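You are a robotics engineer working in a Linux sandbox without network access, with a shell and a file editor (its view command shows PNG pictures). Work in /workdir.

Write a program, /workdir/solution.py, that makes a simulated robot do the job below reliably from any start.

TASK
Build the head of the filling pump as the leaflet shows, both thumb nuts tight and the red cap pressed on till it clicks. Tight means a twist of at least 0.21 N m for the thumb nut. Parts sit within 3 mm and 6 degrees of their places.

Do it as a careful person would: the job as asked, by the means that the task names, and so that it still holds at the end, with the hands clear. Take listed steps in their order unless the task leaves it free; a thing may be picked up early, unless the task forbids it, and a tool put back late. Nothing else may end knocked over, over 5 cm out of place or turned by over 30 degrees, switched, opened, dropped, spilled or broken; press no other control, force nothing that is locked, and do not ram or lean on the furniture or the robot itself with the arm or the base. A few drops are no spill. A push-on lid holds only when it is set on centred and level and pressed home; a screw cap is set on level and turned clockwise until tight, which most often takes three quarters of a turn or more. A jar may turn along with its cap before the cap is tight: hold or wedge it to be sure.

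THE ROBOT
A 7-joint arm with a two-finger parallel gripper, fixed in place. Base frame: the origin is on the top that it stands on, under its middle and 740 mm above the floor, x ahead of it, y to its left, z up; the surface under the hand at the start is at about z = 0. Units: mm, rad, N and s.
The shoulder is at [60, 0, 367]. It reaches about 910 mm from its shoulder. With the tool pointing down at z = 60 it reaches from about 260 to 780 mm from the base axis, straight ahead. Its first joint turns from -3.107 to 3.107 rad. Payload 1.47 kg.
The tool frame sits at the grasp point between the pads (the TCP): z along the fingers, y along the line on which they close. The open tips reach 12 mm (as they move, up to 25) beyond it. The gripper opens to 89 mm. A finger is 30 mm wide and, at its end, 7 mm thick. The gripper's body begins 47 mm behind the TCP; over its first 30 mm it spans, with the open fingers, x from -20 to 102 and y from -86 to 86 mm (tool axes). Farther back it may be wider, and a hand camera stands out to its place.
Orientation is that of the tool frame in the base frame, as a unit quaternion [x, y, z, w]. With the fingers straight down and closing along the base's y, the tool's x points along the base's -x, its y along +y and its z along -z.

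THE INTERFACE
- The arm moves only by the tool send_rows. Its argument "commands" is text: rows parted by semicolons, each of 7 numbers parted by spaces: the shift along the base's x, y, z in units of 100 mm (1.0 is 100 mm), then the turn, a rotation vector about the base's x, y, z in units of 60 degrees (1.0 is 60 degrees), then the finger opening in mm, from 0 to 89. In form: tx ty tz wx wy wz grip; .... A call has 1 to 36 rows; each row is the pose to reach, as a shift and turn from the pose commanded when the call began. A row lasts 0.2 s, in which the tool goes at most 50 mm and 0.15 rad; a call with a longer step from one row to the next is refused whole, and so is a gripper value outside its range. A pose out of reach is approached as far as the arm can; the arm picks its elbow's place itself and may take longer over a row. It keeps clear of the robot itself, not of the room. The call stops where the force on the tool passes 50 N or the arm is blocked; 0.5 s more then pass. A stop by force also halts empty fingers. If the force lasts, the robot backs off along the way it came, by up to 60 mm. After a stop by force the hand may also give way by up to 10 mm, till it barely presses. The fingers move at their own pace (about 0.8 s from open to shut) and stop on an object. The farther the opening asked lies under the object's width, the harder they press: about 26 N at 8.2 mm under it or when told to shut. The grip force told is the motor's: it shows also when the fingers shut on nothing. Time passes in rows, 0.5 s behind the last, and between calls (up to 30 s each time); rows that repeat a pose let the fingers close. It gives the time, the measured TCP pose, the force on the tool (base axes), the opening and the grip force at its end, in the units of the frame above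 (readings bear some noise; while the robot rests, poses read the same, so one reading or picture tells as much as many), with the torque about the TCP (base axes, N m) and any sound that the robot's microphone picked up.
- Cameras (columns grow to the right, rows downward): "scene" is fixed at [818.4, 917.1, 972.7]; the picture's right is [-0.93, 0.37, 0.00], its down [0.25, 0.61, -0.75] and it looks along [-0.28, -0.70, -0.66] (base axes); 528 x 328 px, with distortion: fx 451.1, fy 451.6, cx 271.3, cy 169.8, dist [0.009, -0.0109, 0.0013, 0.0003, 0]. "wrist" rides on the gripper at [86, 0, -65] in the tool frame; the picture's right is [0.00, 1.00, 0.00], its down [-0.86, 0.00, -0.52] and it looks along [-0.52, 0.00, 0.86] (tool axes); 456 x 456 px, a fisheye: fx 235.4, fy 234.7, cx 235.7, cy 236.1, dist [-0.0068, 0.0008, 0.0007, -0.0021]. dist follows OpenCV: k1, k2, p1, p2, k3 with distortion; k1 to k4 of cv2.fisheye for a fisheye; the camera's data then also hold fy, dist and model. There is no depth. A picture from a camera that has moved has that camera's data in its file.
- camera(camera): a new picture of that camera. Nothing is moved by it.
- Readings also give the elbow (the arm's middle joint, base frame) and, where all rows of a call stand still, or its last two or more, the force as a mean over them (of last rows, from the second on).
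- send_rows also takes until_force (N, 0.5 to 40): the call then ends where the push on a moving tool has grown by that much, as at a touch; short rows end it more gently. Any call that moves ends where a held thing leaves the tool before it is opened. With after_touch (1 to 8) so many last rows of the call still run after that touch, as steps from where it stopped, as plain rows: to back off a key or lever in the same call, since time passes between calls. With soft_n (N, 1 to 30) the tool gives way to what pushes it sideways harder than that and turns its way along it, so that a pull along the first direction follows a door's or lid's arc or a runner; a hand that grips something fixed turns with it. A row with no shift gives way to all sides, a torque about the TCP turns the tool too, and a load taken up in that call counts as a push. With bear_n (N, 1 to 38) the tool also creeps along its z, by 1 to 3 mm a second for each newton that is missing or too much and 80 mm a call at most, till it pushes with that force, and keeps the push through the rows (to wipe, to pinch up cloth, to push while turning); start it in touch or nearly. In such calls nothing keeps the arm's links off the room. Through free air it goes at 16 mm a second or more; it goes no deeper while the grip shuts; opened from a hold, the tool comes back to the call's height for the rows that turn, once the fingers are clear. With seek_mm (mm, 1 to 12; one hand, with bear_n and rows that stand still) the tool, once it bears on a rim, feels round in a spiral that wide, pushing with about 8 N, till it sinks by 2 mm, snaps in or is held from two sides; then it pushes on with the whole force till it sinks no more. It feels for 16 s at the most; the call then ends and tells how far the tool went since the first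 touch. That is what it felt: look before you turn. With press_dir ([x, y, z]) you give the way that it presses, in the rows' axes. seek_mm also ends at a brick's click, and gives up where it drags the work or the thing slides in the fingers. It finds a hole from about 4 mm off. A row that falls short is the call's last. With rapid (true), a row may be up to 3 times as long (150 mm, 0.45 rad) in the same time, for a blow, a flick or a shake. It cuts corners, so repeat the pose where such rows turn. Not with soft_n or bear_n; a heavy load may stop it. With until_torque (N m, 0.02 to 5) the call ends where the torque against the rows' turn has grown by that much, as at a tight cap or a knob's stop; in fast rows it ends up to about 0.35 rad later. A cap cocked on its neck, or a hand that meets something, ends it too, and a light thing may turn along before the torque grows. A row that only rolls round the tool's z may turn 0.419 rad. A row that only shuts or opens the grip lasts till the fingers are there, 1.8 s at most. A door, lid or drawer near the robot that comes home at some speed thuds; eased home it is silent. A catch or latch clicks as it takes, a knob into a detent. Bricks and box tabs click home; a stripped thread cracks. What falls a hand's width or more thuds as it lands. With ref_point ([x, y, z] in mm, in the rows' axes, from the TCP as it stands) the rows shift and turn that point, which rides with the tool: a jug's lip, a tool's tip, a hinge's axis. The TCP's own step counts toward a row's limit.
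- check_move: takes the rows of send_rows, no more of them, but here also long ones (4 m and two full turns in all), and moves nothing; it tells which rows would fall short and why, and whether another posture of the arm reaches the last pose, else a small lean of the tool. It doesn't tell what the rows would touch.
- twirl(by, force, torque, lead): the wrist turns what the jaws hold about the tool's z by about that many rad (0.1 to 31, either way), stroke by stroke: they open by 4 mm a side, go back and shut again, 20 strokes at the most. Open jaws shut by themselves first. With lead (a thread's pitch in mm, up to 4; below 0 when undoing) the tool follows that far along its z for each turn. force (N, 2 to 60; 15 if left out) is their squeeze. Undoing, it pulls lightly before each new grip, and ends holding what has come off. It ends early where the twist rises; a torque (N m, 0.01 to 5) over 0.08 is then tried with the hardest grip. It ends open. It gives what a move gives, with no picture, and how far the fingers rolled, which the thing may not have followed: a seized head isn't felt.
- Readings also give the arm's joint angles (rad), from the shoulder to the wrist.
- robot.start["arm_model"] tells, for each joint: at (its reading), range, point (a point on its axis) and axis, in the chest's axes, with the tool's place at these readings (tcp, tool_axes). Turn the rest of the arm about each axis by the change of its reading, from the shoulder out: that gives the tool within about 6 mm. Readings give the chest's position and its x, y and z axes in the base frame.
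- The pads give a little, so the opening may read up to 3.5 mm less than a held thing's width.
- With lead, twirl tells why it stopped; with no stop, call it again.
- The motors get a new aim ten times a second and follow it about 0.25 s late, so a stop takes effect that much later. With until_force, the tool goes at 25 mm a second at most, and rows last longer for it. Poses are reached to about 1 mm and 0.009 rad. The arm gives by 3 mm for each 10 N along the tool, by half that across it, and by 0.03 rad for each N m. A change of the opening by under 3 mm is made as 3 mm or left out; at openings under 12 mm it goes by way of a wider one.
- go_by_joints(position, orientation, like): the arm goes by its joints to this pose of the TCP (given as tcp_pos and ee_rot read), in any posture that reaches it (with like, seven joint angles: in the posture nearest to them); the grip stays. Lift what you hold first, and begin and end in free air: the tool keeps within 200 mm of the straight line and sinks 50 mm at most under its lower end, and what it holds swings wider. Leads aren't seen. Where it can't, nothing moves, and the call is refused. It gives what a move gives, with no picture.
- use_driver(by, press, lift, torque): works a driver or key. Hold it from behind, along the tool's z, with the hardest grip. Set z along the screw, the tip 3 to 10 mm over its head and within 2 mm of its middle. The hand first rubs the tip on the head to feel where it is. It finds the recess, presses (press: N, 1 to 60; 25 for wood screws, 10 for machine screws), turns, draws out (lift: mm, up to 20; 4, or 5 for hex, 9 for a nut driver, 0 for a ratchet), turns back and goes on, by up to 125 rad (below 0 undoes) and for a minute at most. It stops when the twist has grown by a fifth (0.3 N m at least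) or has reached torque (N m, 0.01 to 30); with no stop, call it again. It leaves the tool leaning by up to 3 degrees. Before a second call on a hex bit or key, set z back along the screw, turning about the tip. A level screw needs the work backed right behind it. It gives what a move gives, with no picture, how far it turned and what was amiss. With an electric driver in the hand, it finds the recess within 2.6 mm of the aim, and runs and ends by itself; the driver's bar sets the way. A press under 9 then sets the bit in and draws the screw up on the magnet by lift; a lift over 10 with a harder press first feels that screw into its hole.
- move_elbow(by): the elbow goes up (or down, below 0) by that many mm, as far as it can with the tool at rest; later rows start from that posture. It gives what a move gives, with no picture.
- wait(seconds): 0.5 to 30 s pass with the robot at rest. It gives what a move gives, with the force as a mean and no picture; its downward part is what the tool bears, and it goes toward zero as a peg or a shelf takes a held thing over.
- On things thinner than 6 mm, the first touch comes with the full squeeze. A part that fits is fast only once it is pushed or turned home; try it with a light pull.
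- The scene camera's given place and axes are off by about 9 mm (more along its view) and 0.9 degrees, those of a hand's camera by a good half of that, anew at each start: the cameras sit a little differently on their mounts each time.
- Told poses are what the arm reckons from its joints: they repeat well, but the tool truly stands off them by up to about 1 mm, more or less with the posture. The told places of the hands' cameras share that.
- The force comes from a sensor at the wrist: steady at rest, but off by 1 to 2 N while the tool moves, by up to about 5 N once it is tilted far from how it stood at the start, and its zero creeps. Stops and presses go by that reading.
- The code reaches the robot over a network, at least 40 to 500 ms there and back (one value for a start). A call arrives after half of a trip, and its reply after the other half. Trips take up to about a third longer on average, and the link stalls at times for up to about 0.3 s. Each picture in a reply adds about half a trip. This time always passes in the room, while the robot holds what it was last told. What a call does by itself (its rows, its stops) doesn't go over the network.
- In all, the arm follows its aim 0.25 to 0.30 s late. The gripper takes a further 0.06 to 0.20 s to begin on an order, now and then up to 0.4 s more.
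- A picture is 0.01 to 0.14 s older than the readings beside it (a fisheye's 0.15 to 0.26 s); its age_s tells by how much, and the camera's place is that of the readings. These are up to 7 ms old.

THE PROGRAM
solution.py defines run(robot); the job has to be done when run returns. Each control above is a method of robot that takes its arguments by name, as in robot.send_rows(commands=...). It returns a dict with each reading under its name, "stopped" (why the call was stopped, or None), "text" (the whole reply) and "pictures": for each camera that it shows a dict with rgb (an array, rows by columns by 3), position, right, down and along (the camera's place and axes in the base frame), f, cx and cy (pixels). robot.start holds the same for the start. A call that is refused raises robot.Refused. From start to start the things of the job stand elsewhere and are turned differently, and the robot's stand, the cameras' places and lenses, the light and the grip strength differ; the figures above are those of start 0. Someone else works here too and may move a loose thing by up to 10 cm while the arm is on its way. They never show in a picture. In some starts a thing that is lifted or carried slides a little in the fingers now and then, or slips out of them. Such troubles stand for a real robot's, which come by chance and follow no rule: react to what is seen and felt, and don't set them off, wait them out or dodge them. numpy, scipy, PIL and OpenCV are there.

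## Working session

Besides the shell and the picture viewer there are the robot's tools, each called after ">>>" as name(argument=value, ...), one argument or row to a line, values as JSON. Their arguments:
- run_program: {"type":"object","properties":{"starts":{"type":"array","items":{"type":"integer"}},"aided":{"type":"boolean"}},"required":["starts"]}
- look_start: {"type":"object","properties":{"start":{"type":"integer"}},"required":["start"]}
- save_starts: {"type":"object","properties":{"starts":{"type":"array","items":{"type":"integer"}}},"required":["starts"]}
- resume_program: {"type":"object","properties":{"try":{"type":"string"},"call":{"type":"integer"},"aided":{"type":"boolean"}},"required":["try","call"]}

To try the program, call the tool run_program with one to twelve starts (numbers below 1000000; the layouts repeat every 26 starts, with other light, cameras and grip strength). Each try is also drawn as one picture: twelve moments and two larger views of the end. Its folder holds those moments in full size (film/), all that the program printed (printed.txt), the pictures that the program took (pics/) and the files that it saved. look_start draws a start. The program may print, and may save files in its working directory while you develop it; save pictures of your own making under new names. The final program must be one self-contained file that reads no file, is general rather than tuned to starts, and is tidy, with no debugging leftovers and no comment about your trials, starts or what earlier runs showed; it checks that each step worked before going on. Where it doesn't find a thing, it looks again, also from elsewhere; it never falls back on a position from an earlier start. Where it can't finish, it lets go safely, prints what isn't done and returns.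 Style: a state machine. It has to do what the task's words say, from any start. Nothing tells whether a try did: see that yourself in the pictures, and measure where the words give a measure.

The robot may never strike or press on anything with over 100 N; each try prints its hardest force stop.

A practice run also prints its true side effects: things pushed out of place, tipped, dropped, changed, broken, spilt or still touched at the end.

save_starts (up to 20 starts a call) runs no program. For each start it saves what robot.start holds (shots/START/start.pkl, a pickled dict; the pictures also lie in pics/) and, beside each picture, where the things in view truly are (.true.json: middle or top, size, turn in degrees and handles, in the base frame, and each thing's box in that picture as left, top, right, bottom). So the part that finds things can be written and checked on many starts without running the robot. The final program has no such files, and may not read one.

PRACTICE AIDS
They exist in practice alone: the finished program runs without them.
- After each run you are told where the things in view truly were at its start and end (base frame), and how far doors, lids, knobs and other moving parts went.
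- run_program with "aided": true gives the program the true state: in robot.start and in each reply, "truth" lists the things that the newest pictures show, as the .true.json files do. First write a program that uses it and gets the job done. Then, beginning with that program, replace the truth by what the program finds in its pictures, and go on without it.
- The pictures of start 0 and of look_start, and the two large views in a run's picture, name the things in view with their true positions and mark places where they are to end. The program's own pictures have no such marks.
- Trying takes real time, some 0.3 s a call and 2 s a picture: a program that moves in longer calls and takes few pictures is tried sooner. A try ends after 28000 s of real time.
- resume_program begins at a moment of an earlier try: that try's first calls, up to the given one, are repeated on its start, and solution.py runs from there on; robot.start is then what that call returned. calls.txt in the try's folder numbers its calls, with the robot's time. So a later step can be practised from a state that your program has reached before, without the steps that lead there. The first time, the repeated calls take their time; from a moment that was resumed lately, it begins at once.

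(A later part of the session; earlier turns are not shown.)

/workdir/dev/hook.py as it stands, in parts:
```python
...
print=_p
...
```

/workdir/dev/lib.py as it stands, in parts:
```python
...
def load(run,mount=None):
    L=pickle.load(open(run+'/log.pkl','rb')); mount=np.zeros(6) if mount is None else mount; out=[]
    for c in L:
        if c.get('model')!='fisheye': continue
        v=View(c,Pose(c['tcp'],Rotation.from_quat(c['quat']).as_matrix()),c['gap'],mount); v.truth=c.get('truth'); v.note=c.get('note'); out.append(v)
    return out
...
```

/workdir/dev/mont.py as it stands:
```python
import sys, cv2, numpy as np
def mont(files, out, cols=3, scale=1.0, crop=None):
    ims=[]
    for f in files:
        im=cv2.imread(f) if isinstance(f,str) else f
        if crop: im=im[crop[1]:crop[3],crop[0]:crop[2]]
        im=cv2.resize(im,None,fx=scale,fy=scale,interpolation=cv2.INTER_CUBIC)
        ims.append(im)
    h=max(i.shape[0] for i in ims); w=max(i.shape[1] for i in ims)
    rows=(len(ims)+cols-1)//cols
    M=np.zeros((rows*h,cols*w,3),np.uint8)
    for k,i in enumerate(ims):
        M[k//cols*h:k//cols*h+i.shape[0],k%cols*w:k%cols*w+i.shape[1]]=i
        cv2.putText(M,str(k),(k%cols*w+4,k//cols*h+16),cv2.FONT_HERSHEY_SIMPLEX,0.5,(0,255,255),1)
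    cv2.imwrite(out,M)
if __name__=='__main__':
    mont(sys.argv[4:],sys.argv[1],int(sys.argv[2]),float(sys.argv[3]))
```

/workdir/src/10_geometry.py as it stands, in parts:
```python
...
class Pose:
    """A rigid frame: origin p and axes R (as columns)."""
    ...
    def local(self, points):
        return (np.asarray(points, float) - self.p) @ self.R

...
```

>>> run_program(
  starts=[164,165,166,167,168,169,170,171,172,173,174,175],
  aided=true,
)

```text
start 164: the program ran to its end; ended at 1522 s after 640 calls; force stops 0; side effects: none; picture: runs/029_start164/film.png
truly, at the start (base frame, mm): roller pin middle [632.0, 157.0, 26.0], turned -131.0 degrees; pump roller middle [555.0, -34.0, 11.0], turned -140.0 degrees; roller pin middle [605.0, 127.0, 26.0], turned -131.0 degrees; pump roller middle [596.0, 321.0, 11.0], turned -36.0 degrees; roller pin middle [579.0, 97.0, 26.0], turned -131.0 degrees; pump roller middle [786.0, 94.0, 11.0], turned 83.0 degrees; rotor star middle [492.0, 308.0, 9.0], turned -71.0 degrees; curved track middle [155.0, -180.0, 29.0], turned -158.0 degrees; tube guide middle [690.0, 55.0, 21.0], turned 24.0 degrees; pump cover middle [349.0, -286.0, 10.0], turned -140.0 degrees; thumb nut middle [201.0, -416.0, 8.0], turned 7.0 degrees; thumb nut middle [298.0, -420.0, 8.0], turned -1.0 degrees; shaft cap middle [175.0, -334.0, 10.0], turned 104.0 degrees; leaflet middle [641.0, -270.0, 133.0], turned -138.0 degrees
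truly, at the end (base frame, mm): roller pin middle [453.0, -67.0, 97.0], turned -126.0 degrees; pump roller middle [454.0, -67.0, 97.0], turned -156.0 degrees; roller pin middle [421.0, -99.0, 97.0], turned -124.0 degrees; pump roller middle [409.0, -56.0, 97.0], turned 68.0 degrees; pump roller middle [421.0, -100.0, 97.0], turned -26.0 degrees; rotor star middle [424.0, -69.0, 117.0], turned -135.0 degrees; curved track middle [444.0, -90.0, 99.0], turned -135.0 degrees; tube guide middle [382.0, -29.0, 91.0], turned 45.0 degrees; pump cover middle [428.0, -74.0, 138.0], turned -135.0 degrees; thumb nut middle [381.0, -121.0, 142.0], turned 31.0 degrees; thumb nut middle [474.0, -27.0, 142.0], turned 26.0 degrees; shaft cap middle [428.0, -74.0, 146.0], turned 145.0 degrees; leaflet middle [641.0, -270.0, 133.0], turned -138.0 degrees; pin block middle [603.0, 132.0, 8.0], turned -131.0 degrees
640 1522 The pump head is built. | real 2128 cpu 187 | setbacks 9

start 165: the program ran to its end; ended at 2150 s after 845 calls; force stops 0; side effects: none; picture: runs/029_start165/film.png
truly, at the start (base frame, mm): roller pin middle [422.0, 223.0, 26.0], turned -73.0 degrees; pump roller middle [214.0, 149.0, 11.0], turned 95.0 degrees; roller pin middle [434.0, 184.0, 26.0], turned -73.0 degrees; pump roller middle [520.0, -121.0, 11.0], turned -90.0 degrees; roller pin middle [445.0, 146.0, 26.0], turned -73.0 degrees; pump roller middle [344.0, 131.0, 11.0], turned -63.0 degrees; rotor star middle [512.0, 364.0, 9.0], turned -27.0 degrees; curved track middle [187.0, -265.0, 29.0], turned -78.0 degrees; tube guide middle [186.0, 426.0, 21.0], turned 170.0 degrees; pump cover middle [416.0, -349.0, 10.0], turned -68.0 degrees; thumb nut middle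 [244.0, -44.0, 8.0], turned -106.0 degrees; thumb nut middle [270.0, -357.0, 8.0], turned -97.0 degrees; shaft cap middle [552.0, -377.0, 10.0], turned 152.0 degrees; leaflet middle [647.0, -66.0, 133.0], turned -90.0 degrees
truly, at the end (base frame, mm): pump roller middle [330.0, -50.0, 97.0], turned 27.0 degrees; pump roller middle [368.0, -27.0, 97.0], turned 47.0 degrees; roller pin middle [368.0, -27.0, 97.0], turned -170.0 degrees; pump roller middle [369.0, -73.0, 97.0], turned -169.0 degrees; rotor star middle [358.0, -56.0, 117.0], turned 30.0 degrees; curved track middle [378.0, -50.0, 99.0], turned -90.0 degrees; tube guide middle [290.0, -50.0, 91.0], turned -90.0 degrees; pump cover middle [356.0, -49.0, 138.0], turned -90.0 degrees; thumb nut middle [355.0, -116.0, 142.0], turned -163.0 degrees; thumb nut middle [355.0, 16.0, 142.0], turned -65.0 degrees; shaft cap middle [355.0, -50.0, 146.0], turned 55.0 degrees; pin block middle [434.0, 184.0, 8.0], turned -73.0 degrees; leaflet middle [649.0, -224.0, 133.0], turned -76.0 degrees
845 2150 The pump head is built. | real 2771 cpu 336 | setbacks 19

start 166: the program ran to its end; ended at 1232 s after 547 calls; force stops 0; side effects: none; picture: runs/029_start166/film.png
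truly, at the start (base frame, mm): roller pin middle [651.0, 132.0, 26.0], turned -135.0 degrees; pump roller middle [527.0, 183.0, 11.0], turned 139.0 degrees; roller pin middle [623.0, 103.0, 26.0], turned -135.0 degrees; pump roller middle [767.0, 78.0, 11.0], turned 139.0 degrees; roller pin middle [594.0, 75.0, 26.0], turned -135.0 degrees; pump roller middle [688.0, 290.0, 11.0], turned -179.0 degrees; rotor star middle [602.0, -18.0, 9.0], turned 145.0 degrees; curved track middle [209.0, -167.0, 29.0], turned -141.0 degrees; tube guide middle [459.0, 111.0, 21.0], turned -35.0 degrees; pump cover middle [286.0, -287.0, 10.0], turned -129.0 degrees; thumb nut middle [165.0, -411.0, 8.0], turned -39.0 degrees; thumb nut middle [38.0, -258.0, 8.0], turned -120.0 degrees; shaft cap middle [329.0, -455.0, 10.0], turned 145.0 degrees
truly, at the end (base frame, mm): pump roller middle [453.0, -67.0, 97.0], turned 146.0 degrees; roller pin middle [421.0, -99.0, 97.0], turned 105.0 degrees; pump roller middle [409.0, -56.0, 97.0], turned -86.0 degrees; pump roller middle [420.0, -99.0, 97.0], turned -4.0 degrees; rotor star middle [435.0, -73.0, 117.0], turned 105.0 degrees; curved track middle [444.0, -90.0, 99.0], turned -135.0 degrees; tube guide middle [382.0, -29.0, 91.0], turned -135.0 degrees; pump cover middle [429.0, -74.0, 138.0], turned 45.0 degrees; thumb nut middle [381.0, -121.0, 142.0], turned 16.0 degrees; thumb nut middle [474.0, -27.0, 142.0], turned -61.0 degrees; shaft cap middle [428.0, -74.0, 146.0], turned 137.0 degrees; leaflet middle [599.0, -311.0, 133.0], turned -134.0 degrees; pin block middle [622.0, 103.0, 8.0], turned -135.0 degrees
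547 1232 The pump head is built. | real 1689 cpu 96 | setbacks 5

start 167: the program ran to its end; ended at 1335 s after 517 calls; force stops 0; side effects: none; picture: runs/029_start167/film.png
truly, at the start (base frame, mm): roller pin middle [694.0, 12.0, 26.0], turned -146.0 degrees; pump roller middle [727.0, 95.0, 11.0], turned -67.0 degrees; roller pin middle [661.0, -11.0, 26.0], turned -146.0 degrees; pump roller middle [692.0, 409.0, 11.0], turned 143.0 degrees; roller pin middle [627.0, -33.0, 26.0], turned -146.0 degrees; pump roller middle [435.0, 165.0, 11.0], turned 48.0 degrees; rotor star middle [635.0, 287.0, 9.0], turned 96.0 degrees; curved track middle [265.0, 25.0, 29.0], turned -111.0 degrees; tube guide middle [642.0, 146.0, 21.0], turned 83.0 degrees; pump cover middle [316.0, -443.0, 10.0], turned -128.0 degrees; thumb nut middle [410.0, -109.0, 8.0], turned -37.0 degrees; thumb nut middle [258.0, -192.0, 8.0], turned -139.0 degrees; shaft cap middle [137.0, -252.0, 10.0], turned 102.0 degrees; pin block middle [661.0, -11.0, 8.0], turned -146.0 degrees
truly, at the end (base frame, mm): pump roller middle [524.0, 4.0, 97.0], turned -37.0 degrees; roller pin middle [492.0, -29.0, 97.0], turned 105.0 degrees; pump roller middle [491.0, -29.0, 97.0], turned 8.0 degrees; roller pin middle [524.0, 3.0, 97.0], turned -69.0 degrees; pump roller middle [480.0, 15.0, 97.0], turned -179.0 degrees; rotor star middle [505.0, -2.0, 117.0], turned 104.0 degrees; curved track middle [515.0, -19.0, 99.0], turned -135.0 degrees; tube guide middle [454.0, 42.0, 91.0], turned 45.0 degrees; pump cover middle [498.0, -3.0, 138.0], turned 45.0 degrees; thumb nut middle [452.0, -50.0, 142.0], turned 7.0 degrees; thumb nut middle [545.0, 43.0, 142.0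], turned -122.0 degrees; shaft cap middle [499.0, -4.0, 146.0], turned 142.0 degrees; pin block middle [660.0, -12.0, 8.0], turned -146.0 degrees; leaflet middle [675.0, -222.0, 133.0], turned -137.0 degrees
517 1335 The pump head is built. | real 1800 cpu 120 | setbacks 6

start 168: the program ran to its end; ended at 1300 s after 671 calls; force stops 0; side effects: none; picture: runs/029_start168/film.png
truly, at the start (base frame, mm): roller pin middle [181.0, 420.0, 26.0], turned -52.0 degrees; pump roller middle [152.0, 330.0, 11.0], turned 105.0 degrees; roller pin middle [205.0, 388.0, 26.0], turned -52.0 degrees; pump roller middle [46.0, 617.0, 11.0], turned -65.0 degrees; roller pin middle [230.0, 356.0, 26.0], turned -52.0 degrees; pump roller middle [363.0, 346.0, 11.0], turned -41.0 degrees; rotor star middle [71.0, 378.0, 9.0], turned -3.0 degrees; curved track middle [300.0, -66.0, 29.0], turned -84.0 degrees; tube guide middle [146.0, 513.0, 21.0], turned -90.0 degrees; pump cover middle [510.0, 89.0, 10.0], turned -68.0 degrees; thumb nut middle [686.0, 15.0, 8.0], turned 106.0 degrees; thumb nut middle [464.0, -135.0, 8.0], turned -67.0 degrees; shaft cap middle [590.0, -83.0, 10.0], turned -94.0 degrees; pin block middle [205.0, 388.0, 8.0], turned -52.0 degrees; leaflet middle [499.0, 424.0, 133.0], turned -42.0 degrees
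truly, at the end (base frame, mm): pump roller middle [268.0, 198.0, 97.0], turned -126.0 degrees; rotor star middle [285.0, 223.0, 117.0], turned -165.0 degrees; curved track middle [302.0, 232.0, 99.0], turned -45.0 degrees; tube guide middle [238.0, 210.0, 97.0], turned 88.0 degrees; pump cover middle [510.0, 89.0, 10.0], turned -68.0 degrees; thumb nut middle [686.0, 15.0, 8.0], turned 106.0 degrees; thumb nut middle [464.0, -135.0, 8.0], turned -67.0 degrees; shaft cap middle [590.0, -83.0, 10.0], turned -94.0 degrees
671 1300 Not done, still to be fitted: tube guide, cover, thumb nut, thumb nut, red cap | real 1931 cpu 316 | setbacks 10

start 169: the program ran to its end; ended at 950 s after 449 calls; force stops 0; side effects: none; picture: runs/029_start169/film.png
truly, at the start (base frame, mm): roller pin middle [312.0, 160.0, 26.0], turned -96.0 degrees; pump roller middle [248.0, 55.0, 11.0], turned 163.0 degrees; roller pin middle [308.0, 121.0, 26.0], turned -96.0 degrees; pump roller middle [413.0, 25.0, 11.0], turned -90.0 degrees; roller pin middle [304.0, 81.0, 26.0], turned -96.0 degrees; pump roller middle [256.0, 262.0, 11.0], turned -157.0 degrees; rotor star middle [321.0, 369.0, 9.0], turned 148.0 degrees; curved track middle [342.0, -581.0, 29.0], turned -61.0 degrees; tube guide middle [451.0, 265.0, 21.0], turned -66.0 degrees; pump cover middle [386.0, -298.0, 10.0], turned -64.0 degrees; thumb nut middle [521.0, -482.0, 8.0], turned -168.0 degrees; thumb nut middle [175.0, -401.0, 8.0], turned 90.0 degrees; shaft cap middle [204.0, -339.0, 10.0], turned -142.0 degrees; pin block middle [308.0, 121.0, 8.0], turned -96.0 degrees; leaflet middle [605.0, -187.0, 133.0], turned -89.0 degrees
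truly, at the end (base frame, mm): roller pin middle [279.0, -100.0, 97.0], turned -156.0 degrees; pump roller middle [248.0, 55.0, 11.0], turned 163.0 degrees; roller pin middle [318.0, -123.0, 97.0], turned -163.0 degrees; pump roller middle [411.0, 39.0, 11.0], turned -81.0 degrees; roller pin middle [500.0, -5.0, 5.0], turned -179.0 degrees; pump roller middle [256.0, 262.0, 11.0], turned -157.0 degrees; rotor star middle [321.0, 369.0, 9.0], turned 148.0 degrees; curved track middle [342.0, -581.0, 29.0], turned -61.0 degrees; tube guide middle [451.0, 265.0, 21.0], turned -66.0 degrees; pump cover middle [386.0, -298.0, 10.0], turned -64.0 degrees; thumb nut middle [521.0, -482.0, 8.0], turned -168.0 degrees; thumb nut middle [175.0, -401.0, 8.0], turned 90.0 degrees; shaft cap middle [204.0, -339.0, 10.0], turned -142.0 degrees; leaflet middle [606.0, -187.0, 133.0], turned -89.0 degrees; pin block middle [308.0, 121.0, 8.0], turned -96.0 degrees
449  950 Not done, still to be fitted: roller pin, roller, roller, roller, rotor star, curved track, tube guide, cover, thumb nut, thumb nut, red cap | real 1459 cpu 237 | setbacks 12

start 170: the program ran to its end; ended at 1115 s after 610 calls; force stops 0; side effects: none; picture: runs/029_start170/film.png
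truly, at the start (base frame, mm): roller pin middle [396.0, 296.0, 26.0], turned -91.0 degrees; pump roller middle [481.0, 230.0, 11.0], turned -40.0 degrees; roller pin middle [395.0, 256.0, 26.0], turned -91.0 degrees; pump roller middle [236.0, 420.0, 11.0], turned -37.0 degrees; roller pin middle [395.0, 216.0, 26.0], turned -91.0 degrees; pump roller middle [468.0, 175.0, 11.0], turned -4.0 degrees; rotor star middle [478.0, 350.0, 9.0], turned -78.0 degrees; curved track middle [267.0, -228.0, 29.0], turned -84.0 degrees; tube guide middle [192.0, 295.0, 21.0], turned 93.0 degrees; pump cover middle [416.0, -169.0, 10.0], turned -73.0 degrees; thumb nut middle [154.0, -89.0, 8.0], turned -65.0 degrees; thumb nut middle [485.0, -301.0, 8.0], turned -1.0 degrees; shaft cap middle [582.0, -245.0, 10.0], turned 46.0 degrees; leaflet middle [636.0, 24.0, 133.0], turned -94.0 degrees
truly, at the end (base frame, mm): pump roller middle [367.0, 27.0, 97.0], turned -145.0 degrees; pump roller middle [329.0, 50.0, 97.0], turned -80.0 degrees; rotor star middle [358.0, 56.0, 117.0], turned 150.0 degrees; curved track middle [378.0, 50.0, 99.0], turned -90.0 degrees; tube guide middle [295.0, 50.0, 92.0], turned 90.0 degrees; pump cover middle [203.0, 57.0, 10.0], turned -94.0 degrees; thumb nut middle [271.0, -218.0, 8.0], turned -110.0 degrees; thumb nut middle [485.0, -301.0, 8.0], turned -1.0 degrees; shaft cap middle [582.0, -245.0, 10.0], turned 46.0 degrees
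610 1115 Not done, still to be fitted: cover, thumb nut, thumb nut, red cap | real 1709 cpu 232 | setbacks 12

start 171: the program ran to its end; ended at 2737 s after 1198 calls; force stops 0; side effects: none; picture: runs/029_start171/film.png
truly, at the start (base frame, mm): roller pin middle [580.0, 113.0, 26.0], turned -99.0 degrees; pump roller middle [719.0, 86.0, 11.0], turned 156.0 degrees; roller pin middle [574.0, 73.0, 26.0], turned -99.0 degrees; pump roller middle [602.0, -89.0, 11.0], turned -151.0 degrees; roller pin middle [568.0, 34.0, 26.0], turned -99.0 degrees; pump roller middle [536.0, -173.0, 11.0], turned -83.0 degrees; rotor star middle [600.0, 250.0, 9.0], turned 69.0 degrees; curved track middle [156.0, -110.0, 29.0], turned -140.0 degrees; tube guide middle [495.0, 201.0, 21.0], turned 126.0 degrees; pump cover middle [310.0, -306.0, 10.0], turned -41.0 degrees; thumb nut middle [100.0, -329.0, 8.0], turned 3.0 degrees; thumb nut middle [42.0, -291.0, 8.0], turned -46.0 degrees; shaft cap middle [210.0, -418.0, 10.0], turned 87.0 degrees; pin block middle [574.0, 73.0, 8.0], turned -99.0 degrees
truly, at the end (base frame, mm): roller pin middle [386.0, -135.0, 97.0], turned 145.0 degrees; pump roller middle [374.0, -91.0, 97.0], turned -69.0 degrees; pump roller middle [386.0, -135.0, 97.0], turned 105.0 degrees; roller pin middle [417.0, -102.0, 97.0], turned 56.0 degrees; pump roller middle [417.0, -102.0, 97.0], turned 25.0 degrees; rotor star middle [391.0, -116.0, 117.0], turned -12.0 degrees; curved track middle [408.0, -126.0, 99.0], turned 45.0 degrees; tube guide middle [348.0, -64.0, 91.0], turned 45.0 degrees; pump cover middle [393.0, -109.0, 138.0], turned -135.0 degrees; thumb nut middle [439.0, -63.0, 142.0],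 turned 48.0 degrees; thumb nut middle [346.0, -156.0, 142.0], turned 47.0 degrees; shaft cap middle [392.0, -110.0, 146.0], turned -172.0 degrees; pin block middle [574.0, 73.0, 8.0], turned -99.0 degrees; leaflet middle [702.0, -250.0, 133.0], turned -128.0 degrees
1198 2737 The pump head is built. | real 3722 cpu 521 | setbacks 27

start 172: the program ran to its end; ended at 1661 s after 690 calls; force stops 0; side effects: none; picture: runs/029_start172/film.png
truly, at the start (base frame, mm): roller pin middle [462.0, 442.0, 26.0], turned -93.0 degrees; pump roller middle [170.0, 150.0, 11.0], turned -70.0 degrees; roller pin middle [459.0, 402.0, 26.0], turned -93.0 degrees; pump roller middle [474.0, 106.0, 11.0], turned 159.0 degrees; roller pin middle [457.0, 362.0, 26.0], turned -93.0 degrees; pump roller middle [386.0, 420.0, 11.0], turned 15.0 degrees; rotor star middle [151.0, 325.0, 9.0], turned -100.0 degrees; curved track middle [254.0, -10.0, 29.0], turned -113.0 degrees; tube guide middle [462.0, 577.0, 21.0], turned -66.0 degrees; pump cover middle [431.0, -92.0, 10.0], turned -73.0 degrees; thumb nut middle [557.0, -244.0, 8.0], turned 49.0 degrees; thumb nut middle [173.0, -294.0, 8.0], turned -100.0 degrees; shaft cap middle [266.0, -347.0, 10.0], turned 141.0 degrees; leaflet middle [650.0, 135.0, 133.0], turned -93.0 degrees
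truly, at the end (base frame, mm): pump roller middle [330.0, 150.0, 97.0], turned 93.0 degrees; roller pin middle [368.0, 128.0, 97.0], turned 149.0 degrees; pump roller middle [369.0, 173.0, 97.0], turned -126.0 degrees; roller pin middle [368.0, 173.0, 97.0], turned -133.0 degrees; pump roller middle [368.0, 128.0, 97.0], turned -105.0 degrees; rotor star middle [348.0, 150.0, 117.0], turned -90.0 degrees; curved track middle [378.0, 150.0, 99.0], turned 91.0 degrees; tube guide middle [292.0, 150.0, 91.0], turned -90.0 degrees; pump cover middle [356.0, 151.0, 138.0], turned 90.0 degrees; thumb nut middle [355.0, 84.0, 142.0], turned 109.0 degrees; thumb nut middle [355.0, 216.0, 142.0], turned -64.0 degrees; shaft cap middle [355.0, 150.0, 146.0], turned -106.0 degrees; leaflet middle [650.0, 135.0, 133.0], turned -93.0 degrees; pin block middle [459.0, 402.0, 8.0], turned -93.0 degrees
690 1660 The pump head is built. | real 2252 cpu 174 | setbacks 9

start 173: the program ran to its end; ended at 2003 s after 831 calls; force stops 0; side effects: none; picture: runs/029_start173/film.png
truly, at the start (base frame, mm): roller pin middle [359.0, 259.0, 26.0], turned -77.0 degrees; pump roller middle [379.0, 95.0, 11.0], turned -45.0 degrees; roller pin middle [368.0, 220.0, 26.0], turned -77.0 degrees; pump roller middle [220.0, 287.0, 11.0], turned 154.0 degrees; roller pin middle [377.0, 181.0, 26.0], turned -77.0 degrees; pump roller middle [315.0, 352.0, 11.0], turned 32.0 degrees; rotor star middle [422.0, 406.0, 9.0], turned 130.0 degrees; curved track middle [188.0, -189.0, 29.0], turned -122.0 degrees; tube guide middle [452.0, 311.0, 21.0], turned 109.0 degrees; pump cover middle [584.0, -319.0, 10.0], turned 94.0 degrees; thumb nut middle [338.0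, -287.0, 8.0], turned -159.0 degrees; thumb nut middle [410.0, -425.0, 8.0], turned 121.0 degrees; shaft cap middle [167.0, -445.0, 10.0], turned 11.0 degrees; pin block middle [368.0, 220.0, 8.0], turned -77.0 degrees
truly, at the end (base frame, mm): pump roller middle [369.0, -73.0, 97.0], turned 165.0 degrees; roller pin middle [368.0, -28.0, 97.0], turned -54.0 degrees; pump roller middle [368.0, -28.0, 97.0], turned -105.0 degrees; rotor star middle [359.0, -44.0, 117.0], turned 150.0 degrees; curved track middle [378.0, -50.0, 99.0], turned -90.0 degrees; tube guide middle [291.0, -50.0, 91.0], turned -89.0 degrees; pump cover middle [355.0, -50.0, 138.0], turned -90.0 degrees; thumb nut middle [355.0, -116.0, 142.0], turned -27.0 degrees; thumb nut middle [355.0, 16.0, 142.0], turned 136.0 degrees; shaft cap middle [355.0, -50.0, 146.0], turned 63.0 degrees; leaflet middle [571.0, 43.0, 133.0], turned -86.0 degrees; pin block middle [368.0, 220.0, 8.0], turned -77.0 degrees
831 2003 The pump head is built. | real 2598 cpu 240 | setbacks 10

start 174: the program ran to its end; ended at 1534 s after 586 calls; force stops 0; side effects: none; picture: runs/029_start174/film.png
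truly, at the start (base frame, mm): roller pin middle [37.0, 402.0, 26.0], turned -39.0 degrees; pump roller middle [322.0, 383.0, 11.0], turned 179.0 degrees; roller pin middle [68.0, 377.0, 26.0], turned -39.0 degrees; pump roller middle [232.0, 335.0, 11.0], turned 73.0 degrees; roller pin middle [99.0, 352.0, 26.0], turned -39.0 degrees; pump roller middle [10.0, 282.0, 11.0], turned -99.0 degrees; rotor star middle [4.0, 548.0, 9.0], turned 67.0 degrees; curved track middle [390.0, -16.0, 29.0], turned -56.0 degrees; tube guide middle [196.0, 528.0, 21.0], turned -76.0 degrees; pump cover middle [506.0, 123.0, 10.0], turned -23.0 degrees; thumb nut middle [707.0, -21.0, 8.0], turned 122.0 degrees; thumb nut middle [638.0, 32.0, 8.0], turned -93.0 degrees; shaft cap middle [615.0, -134.0, 10.0], turned -52.0 degrees; pin block middle [68.0, 377.0, 8.0], turned -39.0 degrees
truly, at the end (base frame, mm): pump roller middle [311.0, 209.0, 97.0], turned 58.0 degrees; roller pin middle [311.0, 209.0, 97.0], turned -163.0 degrees; pump roller middle [279.0, 241.0, 97.0], turned 58.0 degrees; roller pin middle [279.0, 241.0, 97.0], turned -15.0 degrees; pump roller middle [267.0, 197.0, 97.0], turned 51.0 degrees; rotor star middle [281.0, 211.0, 117.0], turned -45.0 degrees; curved track middle [302.0, 232.0, 99.0], turned -45.0 degrees; tube guide middle [241.0, 170.0, 91.0], turned 135.0 degrees; pump cover middle [287.0, 216.0, 138.0], turned -46.0 degrees; thumb nut middle [333.0, 169.0, 142.0], turned 124.0 degrees; thumb nut middle [240.0, 262.0, 142.0], turned -150.0 degrees; shaft cap middle [286.0, 216.0, 146.0], turned 2.0 degrees; leaflet middle [545.0, 393.0, 133.0], turned -47.0 degrees; pin block middle [68.0, 377.0, 8.0], turned -39.0 degrees
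586 1534 The pump head is built. | real 2075 cpu 213 | setbacks 6

start 175: the program ran to its end; ended at 933 s after 474 calls; force stops 0; side effects: none; picture: runs/029_start175/film.png
truly, at the start (base frame, mm): roller pin middle [275.0, 298.0, 26.0], turned -59.0 degrees; pump roller middle [420.0, -121.0, 11.0], turned 38.0 degrees; roller pin middle [295.0, 264.0, 26.0], turned -59.0 degrees; pump roller middle [255.0, -26.0, 11.0], turned 132.0 degrees; roller pin middle [316.0, 229.0, 26.0], turned -59.0 degrees; pump roller middle [181.0, 394.0, 11.0], turned 171.0 degrees; rotor star middle [119.0, 360.0, 9.0], turned 141.0 degrees; curved track middle [538.0, -196.0, 29.0], turned -40.0 degrees; tube guide middle [233.0, 129.0, 21.0], turned -159.0 degrees; pump cover middle [670.0, -86.0, 10.0], turned -39.0 degrees; thumb nut middle [492.0, -50.0, 8.0], turned 91.0 degrees; thumb nut middle [741.0, -277.0, 8.0], turned 55.0 degrees; shaft cap middle [620.0, -325.0, 10.0], turned -58.0 degrees; pin block middle [295.0, 264.0, 8.0], turned -59.0 degrees
truly, at the end (base frame, mm): pump roller middle [454.0, 68.0, 97.0], turned 52.0 degrees; pump roller middle [410.0, 57.0, 97.0], turned 0.0 degrees; rotor star middle [435.0, 73.0, 117.0], turned 75.0 degrees; curved track middle [444.0, 91.0, 99.0], turned -45.0 degrees; tube guide middle [388.0, 34.0, 92.0], turned 135.0 degrees; pump cover middle [670.0, -86.0, 10.0], turned -39.0 degrees; thumb nut middle [492.0, -50.0, 8.0], turned 91.0 degrees; thumb nut middle [741.0, -277.0, 8.0], turned 55.0 degrees; shaft cap middle [620.0, -325.0, 10.0], turned -58.0 degrees
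474  933 Not done, still to be fitted: tube guide, cover, thumb nut, thumb nut, red cap | real 1529 cpu 247 | setbacks 3
```

```bash
cd /workdir && for s in 168 170 175; do echo "=== $s"; grep -E "DROP|Setback|spot|CRASH|REFUSED|seat |ended off" runs/029_start$s/trace.txt | awk '/tube guide/{f=1} f' | cut -c1-190 | head -22; done; python - <<'EOF'
import pickle
L=pickle.load(open('/workdir/runs/029_start165/log.pkl','rb'))
last=None
for i,c in enumerate(L):
    t=[(x['centre'],x['yaw']) for x in c.get('truth') or [] if x['name']=='leaflet']
    if t and t!=last: print(i,c['note']['state'],t); last=t
EOF
```

```text
=== 168
422  786    DROP tube guide insert [240 170 142]
428  794 Setback: the tube guide slipped out
437  808    spot [241 170 84] sight guide 0.11 [231 210 97] l87 off (7, 48) | guide 0.08 [233 211 97] l90 off (6, 51) | guide 0.01 [240 170 91] l0 off (41, 39)
446  836    spot [359 139 70] sight 
458  864    spot [148 318 0] sight 
470  889    spot [359 -139 0] sight 
476  903    spot [514 392 0] sight guide 0.00 [558 386 21] l180 off (373, 141) | guide 0.00 [555 380 35] l90 off (365, 51)
481  912    spot [-125 273 0] sight 
491  929    spot [284 556 0] sight 
502  957    spot [643 141 0] sight 
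514  982    spot [5 597 0] sight 
527 1006    spot [148 -318 0] sight 
537 1026    spot [643 -141 0] sight 
548 1044    spot [-125 -273 0] sight 
548 1044 Setback: the tube guide is nowhere to be seen
559 1064    spot [241 170 84] sight guide -0.00 [240 170 91] l0 off (41, 39) | guide -0.03 [240 170 91] l0 off (41, 39)
568 1089    spot [359 139 70] sight guide -0.00 [216 246 150] l90 off (68, 51) | guide -0.01 [240 219 146] l0 off (50, 39) | guide -0.01 [216 244 150] l82 off (67, 43)
580 1116    spot [148 318 0] sight 
592 1142    spot [359 -139 0] sight 
598 1156    spot [514 392 0] sight guide 0.00 [535 398 21] l180 off (359, 141) | guide 0.00 [508 422 21] l180 off (352, 141) | guide 0.00 [511 419 35] l90 off (349, 51)
603 1164    spot [-125 273 0] sight 
613 1180    spot [284 556 0] sight 
=== 170
338  639    ended off goal (housing axes) tube guide [0.50 0.84 -0.75] ang 0.3 toolx [0.0 -1.0 0.2]
341  643    seat 1 views h -0.1 ('true', '[1.5 -1.2 0.0]', 0)
354  663    DROP cover insert [354 50 169]
366  680    ended off goal (housing axes) cover [-0.15 3.43 1.65] ang 1.7 toolx [0.0 1.0 0.0]
373  692    seat 3 views h None ('true', '[-152.5 6.8 -116.0]', 12)
373  692 Setback: the cover is not in its seat
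382  709    spot [354 50 208] sight cover 0.66 [201 56 10] l0 off (2, 0) | cover 0.65 [201 56 10] l0 off (2, 0) | cover 0.01 [206 33 10] l0 off (24, 0)
387  718    spot [201 56 10] sight cover 0.65 [202 57 10] l0 off (1, 0) | cover 0.65 [202 58 10] l0 off (1, 0) | cover 0.04 [204 82 10] l0 off (25, 0)
407  763 Setback: the thumb nut had to be set aside
417  775    spot [269 -215 12] sight b nut 0.78 [270 -217 8] l0 off (1, 0) | b nut 0.77 [270 -217 8] l0 off (1, 0)
417  775 Setback: no way to take the cover
424  791    spot [201 57 10] sight cover 0.68 [202 58 10] l0 off (2, 0) | cover 0.68 [202 58 10] l0 off (2, 0) | cover 0.14 [201 46 10] l0 off (11, 0)
424  791 Setback: no way to take the cover
429  800    spot [202 58 10] sight cover 0.68 [202 57 10] l0 off (1, 0) | cover 0.68 [202 57 10] l0 off (1, 0) | cover 0.02 [206 112 10] l0 off (55, 0)
441  819    spot [359 -139 0] sight cover 0.08 [201 52 10] l0 off (5, 0) | cover -0.01 [196 -125 202] l0 off (264, 0) | cover -0.01 [205 41 10] l0 off (16, 0)
451  836    spot [148 -318 0] sight 
460  854    spot [514 -392 0] sight 
469  872    spot [284 -556 0] sight 
480  892    spot [359 139 70] sight cover 0.49 [202 56 10] l0 off (1, 0) | cover 0.21 [207 59 10] l0 off (5, 0)
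488  906    spot [643 -141 0] sight 
499  922    spot [-125 -273 0] sight 
499  922 Setback: the cover is nowhere to be seen
=== 175
217  382    DROP tube guide insert [382 29 155]
223  390 Setback: the tube guide slipped out
232  403    spot [382 29 85] sight guide 0.09 [382 29 91] l0 off (8, 34) | guide -0.00 [382 29 91] l0 off (8, 34)
243  436    spot [359 139 70] sight guide -0.00 [553 260 21] l0 off (289, 34) | guide -0.02 [555 244 21] l0 off (278, 34)
254  462    spot [359 -139 0] sight 
267  492    spot [643 141 0] sight guide 0.03 [652 159 46] l180 off (296, 146) | guide 0.01 [637 173 40] l90 off (289, 56) | guide 0.01 [641 151 45] l180 off (283, 146)
276  517    spot [643 -141 0] sight 
287  536    spot [148 318 0] sight 
295  554    spot [514 392 0] sight guide 0.00 [549 374 21] l0 off (383, 34) | guide 0.00 [552 356 35] l90 off (366, 56) | guide 0.00 [552 356 35] l90 off (366, 56)
309  577    spot [148 -318 0] sight guide -0.00 [147 -289 21] l0 off (409, 34) | guide -0.01 [135 -276 21] l180 off (407, 146) | guide -0.01 [157 -298 21] l180 off (411, 146)
318  596    spot [514 -392 0] sight 
329  620    spot [284 556 0] sight 
334  628    spot [-125 273 0] sight 
348  650    spot [-125 -273 0] sight 
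348  650 Setback: the tube guide is nowhere to be seen
358  670    spot [382 29 85] sight guide 0.07 [382 29 91] l0 off (8, 34) | guide -0.02 [382 29 91] l0 off (8, 34)
369  703    spot [359 139 70] sight guide 0.01 [552 260 21] l0 off (288, 34) | guide -0.02 [554 243 21] l0 off (276, 34)
380  730    spot [359 -139 0] sight 
393  760    spot [643 141 0] sight guide 0.03 [642 148 35] l90 off (284, 56) | guide 0.01 [634 153 21] l0 off (282, 34) | guide 0.00 [634 156 21] l180 off (283, 146)
402  782    spot [643 -141 0] sight guide -0.00 [519 17 149] l180 off (144, 146) | guide -0.00 [520 31 123] l90 off (135, 56)
413  806    spot [148 318 0] sight guide 0.00 [279 93 96] l90 off (124, 56)
420  825    spot [514 392 0] sight guide 0.00 [555 356 35] l90 off (367, 56) | guide 0.00 [549 350 21] l0 off (362, 34) | guide 0.00 [555 356 35] l90 off (367, 56)
1 survey [([647.0, -66.0, 133.0], -90.0)]
79 inspect [([635.0, -160.0, 144.0], -76.0)]
81 inspect [([644.0, -209.0, 144.0], -75.0)]
82 inspect [([631.0, -245.0, 144.0], -66.0)]
83 inspect [([635.0, -250.0, 144.0], -66.0)]
84 inspect [([638.0, -250.0, 143.0], -67.0)]
85 inspect [([649.0, -224.0, 133.0], -76.0)]
```

```bash
cd /workdir && cat > dev/t106.py <<'EOF'
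import pickle,glob,sys,numpy as np
for f in sorted(glob.glob('runs/*/log.pkl')):
    if int(f[5:8])<int(sys.argv[1]): continue
    L=pickle.load(open(f,'rb'))
    for name in ('leaflet','pin block'):
        seq=[(i,c['note']['state'] if c.get('note') else '',x['centre'],x['yaw']) for i,c in enumerate(L) for x in c.get('truth') or [] if x['name']==name]
        out=[]
        for a,b in zip(seq,seq[1:]):
            if np.linalg.norm(np.subtract(a[2],b[2]))>4: out.append((a[0],b[0],b[1],np.subtract(b[2],a[2]).tolist()))
        if out: print(f[5:-8],name,out[:3],len(out))
EOF
python dev/t106.py 12 | cut -c1-260; grep -nE "pic (7[5-9]|8[0-6])$" runs/029_start165/trace.txt | head -2
```

```text
016_start80 leaflet [(31, 32, 'grasp', [4.0, -2.0, 0.0])] 1
017_start111 leaflet [(137, 138, 'inspect', [5.0, 0.0, 0.0])] 1
017_start112 leaflet [(11, 14, 'inspect', [1.0, -6.0, 0.0])] 1
020_start141 leaflet [(64, 65, 'insert', [28.0, 31.0, 0.0])] 1
020_start145 leaflet [(70, 74, 'inspect', [13.0, -15.0, 0.0])] 1
020_start146 leaflet [(83, 84, 'inspect', [41.0, -7.0, 0.0])] 1
029_start165 leaflet [(78, 79, 'inspect', [-12.0, -94.0, 11.0]), (80, 81, 'inspect', [9.0, -49.0, 0.0]), (81, 82, 'inspect', [-13.0, -36.0, 0.0])] 5
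029_start171 leaflet [(58, 73, 'inspect', [34.0, 45.0, 0.0]), (190, 194, 'inspect', [17.0, -16.0, 0.0])] 2
029_start174 leaflet [(96, 117, 'insert', [5.0, 5.0, 0.0])] 1
211:248  572   pic 75
218:251  588   pic 76
```

```bash
cd /workdir && sed -n 205,250p runs/029_start165/trace.txt | cut -c1-200; cat > dev/t107.py <<'EOF'
from lib import *
for f in sorted(glob.glob('runs/*/log.pkl')):
    if int(f[5:8])<16: continue
    L=pickle.load(open(f,'rb'))
    tr=[x for c in L for x in c.get('truth') or [] if x['name']=='leaflet']
    n=[c['note'] for c in L if c.get('note') and len(c['note'].get('fixed') or [])>=4]
    if tr and n:
        m=Pose(*n[0]['fixed'][-1]); t=tr[0]
        d=m.local(np.array([*t['centre'][:2],0.]))
        dy=(np.degrees(m.yaw)-t['yaw']+180)%360-180
        if len(n[0]['fixed'])<5 or np.abs(d[:2]).max()>5 or abs(dy)>2: print(f[5:-8],len(n[0]['fixed']),d[:2],round(dy,1))
print(t)
EOF
OMP_NUM_THREADS=1 python dev/t107.py
```

```text
238  551 Setback: the roller pin is nowhere to be seen
238  551 == choose 2 tcp [579 185 103]
238  551 == inspect 2 tcp [579 185 103]
242  562   pic 72
244  566   pic 73
246  568   pic 74
248  572   pic 75
248  572    spot [589 151 5] sight r pin 0.21 [567 126 20] l90 off (218, 0) | r pin 0.15 [566 127 20] l54 off (218, 36) | r pin 0.09 [565 128 18] l31 off (218, 59)
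248  572    truth ('r pin', (396.0, 2.0, 75.0), 90)
248  572    add roller pin [567 126 20] zaxis [0.6 -0.8 0.0] b 0.14
248  572 == choose 2 tcp [578 184 102]
248  572 == approach 2 tcp [578 184 102]
248  572    roller pin [566.8 126.1 19.8] cost 3.88 tilt 48 tips [0.0 0.0 31.5] w 10 ways 2 2 q [0.73 0.82 -0.13 1.56 -0.63 1.33 1.71]
251  588   pic 76
251  588    follow roller pin True [565 130 20] [-1.9 3.6 -0.0] s 0.22
251  588 Setback: things are not where they were
251  588 == choose 2 tcp [558 182 131]
251  588 == approach 2 tcp [558 182 131]
251  588    roller pin [564.9 129.8 19.8] cost 3.53 tilt 48 tips [0.0 -0.6 27.5] w 10 ways 2 2 q [0.73 0.82 -0.13 1.56 -0.63 1.33 1.71]
254  591   pic 77
254  591    follow roller pin True [565 129 20] [0.2 -0.4 0.0] s 0.19
256  598 == grasp 2 tcp [561 152 36]
257  598   pic 78
257  598    follow roller pin True [567 130 20] [1.4 0.8 -0.0] s 0.12
262  608 == carry 2 tcp [558 184 132]
263  610    go_by_joints  [480.7 47.7 180.8] F [1.3 -3.0 -0.4] T [0.280 0.150 -0.120] gap 0.0 22.1 the held thing left the tool; the commanded pose is now the    
263  610    posture off [0.17 0.32 -0.01 2.03 -0.28 1.60 -0.23] [0.27 0.28 -0.03 2.11 -0.29 1.07 0.52]
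263  610 == lose 2 tcp [481 48 181]
265  614 Setback: the roller pin slipped out
265  614 == choose 2 tcp [480 49 230]
265  614 == inspect 2 tcp [480 49 230]
268  618   pic 79
270  622   pic 80
272  626   pic 81
274  629   pic 82
274  629    follow roller False [520 -119 11] [0.0 0.0 0.0] s 0.06
274  629    spot [478 39 10] sight r pin 0.61 [397 3 75] l90 off (2, 0) | r pin 0.42 [394 3 75] l90 off (2, 0) | r pin 0.35 [403 10 75] l90 off (11, 0)
274  629    truth ('oller', (520.0, -121.0, 11.0), 1) ('r pin', (396.0, 2.0, 75.0), 90) ('oller', (521.0, -159.0, 11.0), 0) ('oller', (497.0, -207.0, 11.0), 1)
274  629    cpu 12
274  629 == choose 2 tcp [478 39 114]
274  629 == inspect 2 tcp [478 39 114]
277  644   pic 83
279  648   pic 84
282  655   pic 85
285  660   pic 86
285  660    spot [520 -119 11] sight oller 0.44 [500 -205 11] l0 off (2, 0) | oller 0.44 [500 -205 11] l0 off (2, 0) | r pin 0.11 [519 -80 22] l0 off (157, 90)
016_start79 5 [-6.7  -1.95] -1.6
017_start104 5 [12.98 -0.23] 0.5
017_start107 5 [-5.72 -1.46] -0.6
017_start108 5 [-8.46  0.5 ] 0.5
017_start111 5 [-7.33 -1.73] -0.5
018_start116 5 [ 6.94 -0.1 ] 0.0
018_start118 5 [-6.99 -1.92] -0.9
018_start120 5 [-5.96 -3.03] 0.2
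018_start125 5 [-5.    0.83] -0.6
018_start126 5 [ 5.63 -0.1 ] 0.3
020_start146 5 [-6.72 -0.58] 0.1
020_start149 5 [5.9  0.53] 0.5
020_start150 5 [-5.45 -1.05] -0.0
027_start152 5 [ 5.78 -0.38] 0.2
027_start154 5 [ 6.02 -1.32] 0.5
027_start156 5 [ 9.95 -1.16] 0.2
027_start157 5 [-6.33 -4.54] -1.3
027_start159 5 [-5.18 -3.26] -0.3
027_start163 5 [-5.4  -3.01] -0.7
029_start174 5 [-5.61 -0.32] -0.5
{'name': 'leaflet', 'centre': [608.0, 296.0, 133.0], 'size': [420.0, 193.0, 265.0], 'yaw': -49.0, 'tilt': 0, 'foot_top_z': [0.0, 265.0]}
```

```bash
cd /workdir && show(){ awk -v a="pic $2\$" -v b="pic $3\$" '$0~a{f=1} f{print} $0~b{if(f)exit}' runs/$1/trace.txt | grep -v "  pic \|== choose\|truth" | cut -c1-175 | head -${4:-14}; }; echo "--171 a"; show 029_start171 58 73 22; echo "--171 b"; show 029_start171 190 194; echo "--141"; show 020_start141 64 65; echo "--145"; show 020_start145 70 74; echo "--146"; show 020_start146 83 84; echo "--80"; show 016_start80 31 32;  echo "--111"; show 017_start111 137 138; echo "--112"; show 017_start112 11 14
```

```text
--171 a
197  415    spot [284 -556 0] sight r pin 0.43 [47 -734 5] l90 off (733, 16) | r pin 0.30 [47 -725 5] l90 off (725, 16) | r pin 0.27 [62 -737 5] l90 off (729, 16)
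197  415 == inspect 2 tcp [284 -556 104]
207  436    spot [47 -734 5] sight r pin 0.08 [-109 -651 22] l0 off (754, 74) | r pin 0.07 [49 -757 5] l90 off (752, 16) | r pin 0.06 [-85 -675 22] l0 off (757, 74)
207  436 == inspect 2 tcp [37 -700 103]
220  462    spot [148 318 0] sight r pin 0.19 [284 462 5] l90 off (574, 16) | r pin 0.06 [265 451 22] l0 off (565, 74) | r pin 0.05 [253 442 22] l0 off (560, 74)
220  462 == inspect 2 tcp [138 352 98]
229  480    spot [514 392 0] sight r pin 0.20 [721 530 5] l90 off (709, 16) | r pin 0.20 [720 539 5] l90 off (717, 16) | r pin 0.07 [295 435 5] l90 off (545, 16)
229  480 Setback: the roller pin is nowhere to be seen
229  480 == inspect 2 tcp [514 392 104]
--171 b
731 1487    seat 1 views h -0.1 ('true', '[3.0 -11.7 0.0]', 0)
731 1487 == approach 7 tcp [403 -107 204]
731 1487    curved track [154.5 -109.9 29.0] cost 6.91 tilt 20 tips [0.0 49.0 42.1] w 16 ways 1 3 q [-0.11 -0.79 -0.48 3.14 -0.77 1.05 -0.64]
734 1492    follow curved track True [154 -111 29] [-0.5 -0.7 0.0] s 0.70
735 1496 == grasp 7 tcp [178 -124 66]
736 1496    follow curved track True [154 -111 29] [0.4 -0.2 0.0] s 0.61
742 1504 == carry 7 tcp [188 -136 161]
743 1504    hold curved track d [0.43 0.94 0.13] [0.2 0.0 0.6] s 0.39 ('true-est', '[2.0 -0.7 -2.4]', 'tilt', 0)
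745 1507 == insert 7 tcp [433 -136 246]
746 1508    DROP curved track insert [392 -109 175]
750 1513 == lose 7 tcp [433 -136 244]
752 1516 Setback: the curved track slipped out
752 1516 == inspect 7 tcp [433 -137 294]
--141
299  567    hold cover d [0.43 0.06 -0.41] [-0.0 -0.0 -0.0] s 0.82 ('true-est', '[-0.4 -0.4 0.4]', 'tilt', 0)
302  574 == insert 9 tcp [469 24 212]
--145
290  576    seat 1 views h 0.0 ('true', '[-0.1 0.3 0.0]', 0)
290  576 == approach 7 tcp [403 -108 205]
290  576    curved track [155.1 -110.8 29.0] cost 6.33 tilt 20 tips [0.0 49.0 42.1] w 16 ways 1 3 q [-0.10 -0.77 -0.49 3.13 -0.78 1.05 -0.62]
293  581    follow curved track True [155 -111 29] [-0.5 -0.1 0.0] s 0.78
294  586 == grasp 7 tcp [178 -126 65]
295  586    follow curved track True [155 -110 29] [0.2 0.4 -0.0] s 0.67
301  593 == carry 7 tcp [188 -136 160]
302  593    hold curved track d [1.60 0.01 -0.57] [0.6 -0.0 1.5] s 0.65 ('true-est', '[0.6 0.0 -0.5]', 'tilt', 1)
303  596    go_by_joints  [400.5 -158.7 248.4] F [1.0 3.7 0.5] T [-0.350 0.060 0.110] gap 5.6 0.1 the held thing left the tool; the commanded pose is now the  thud  
303  596 == lose 7 tcp [400 -159 248]
305  599 Setback: the curved track slipped out
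305  599 == inspect 7 tcp [398 -162 298]
--146
367  805    hold curved track d [-0.37 -0.56 -0.24] [0.0 0.0 0.0] s 0.59 ('true-est', '[0.8 -0.2 -0.7]', 'tilt', 1)
369  811 == insert 7 tcp [402 153 244]
370  813    DROP curved track insert [355 151 174]
371  814    send_rows  [403.0 154.8 238.8] F [0.8 0.5 0.2] T [-0.070 0.130 -0.040] gap 20.5 0.0  thud  
374  819 == lose 7 tcp [403 154 242]
376  823 Setback: the curved track slipped out
376  823 == inspect 7 tcp [403 154 292]
--80
115  322    follow roller pin True [0.0 -1.6 0.0] s 0.39
116  327 == grasp 2 tcp [383 -293 56]
--111
633 1536    hold cover d [0.71 0.24 -0.02] [0.0 0.0 0.4] s 0.73 ('true-est', '[1.6 -0.4 -0.2]', 'tilt', 0)
634 1540    DROP cover carry [460 58 184]
635 1542    send_rows  [436.6 92.0 217.3] F [0.2 -0.5 0.0] T [0.070 0.070 0.000] gap 15.6 0.1  thud  
638 1546 == lose 9 tcp [437 92 220]
640 1550 Setback: the cover slipped out
640 1550 == inspect 9 tcp [437 92 270]
--112
 26   70    sight oller 0.73 [787 94 11] l0 off 1 | guide 0.51 [691 57 21] l0 off 2 | guide 0.36 [691 57 21] l180 off 24
 26   70    add roller [787 94 11] zaxis [0.0 0.0 1.0] b 0.73
 26   70    add tube guide [691 57 21] zaxis [0.0 0.0 1.0] b 0.51
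 26   70    cpu 15
 26   70 == inspect 0 tcp [768 112 144]
```

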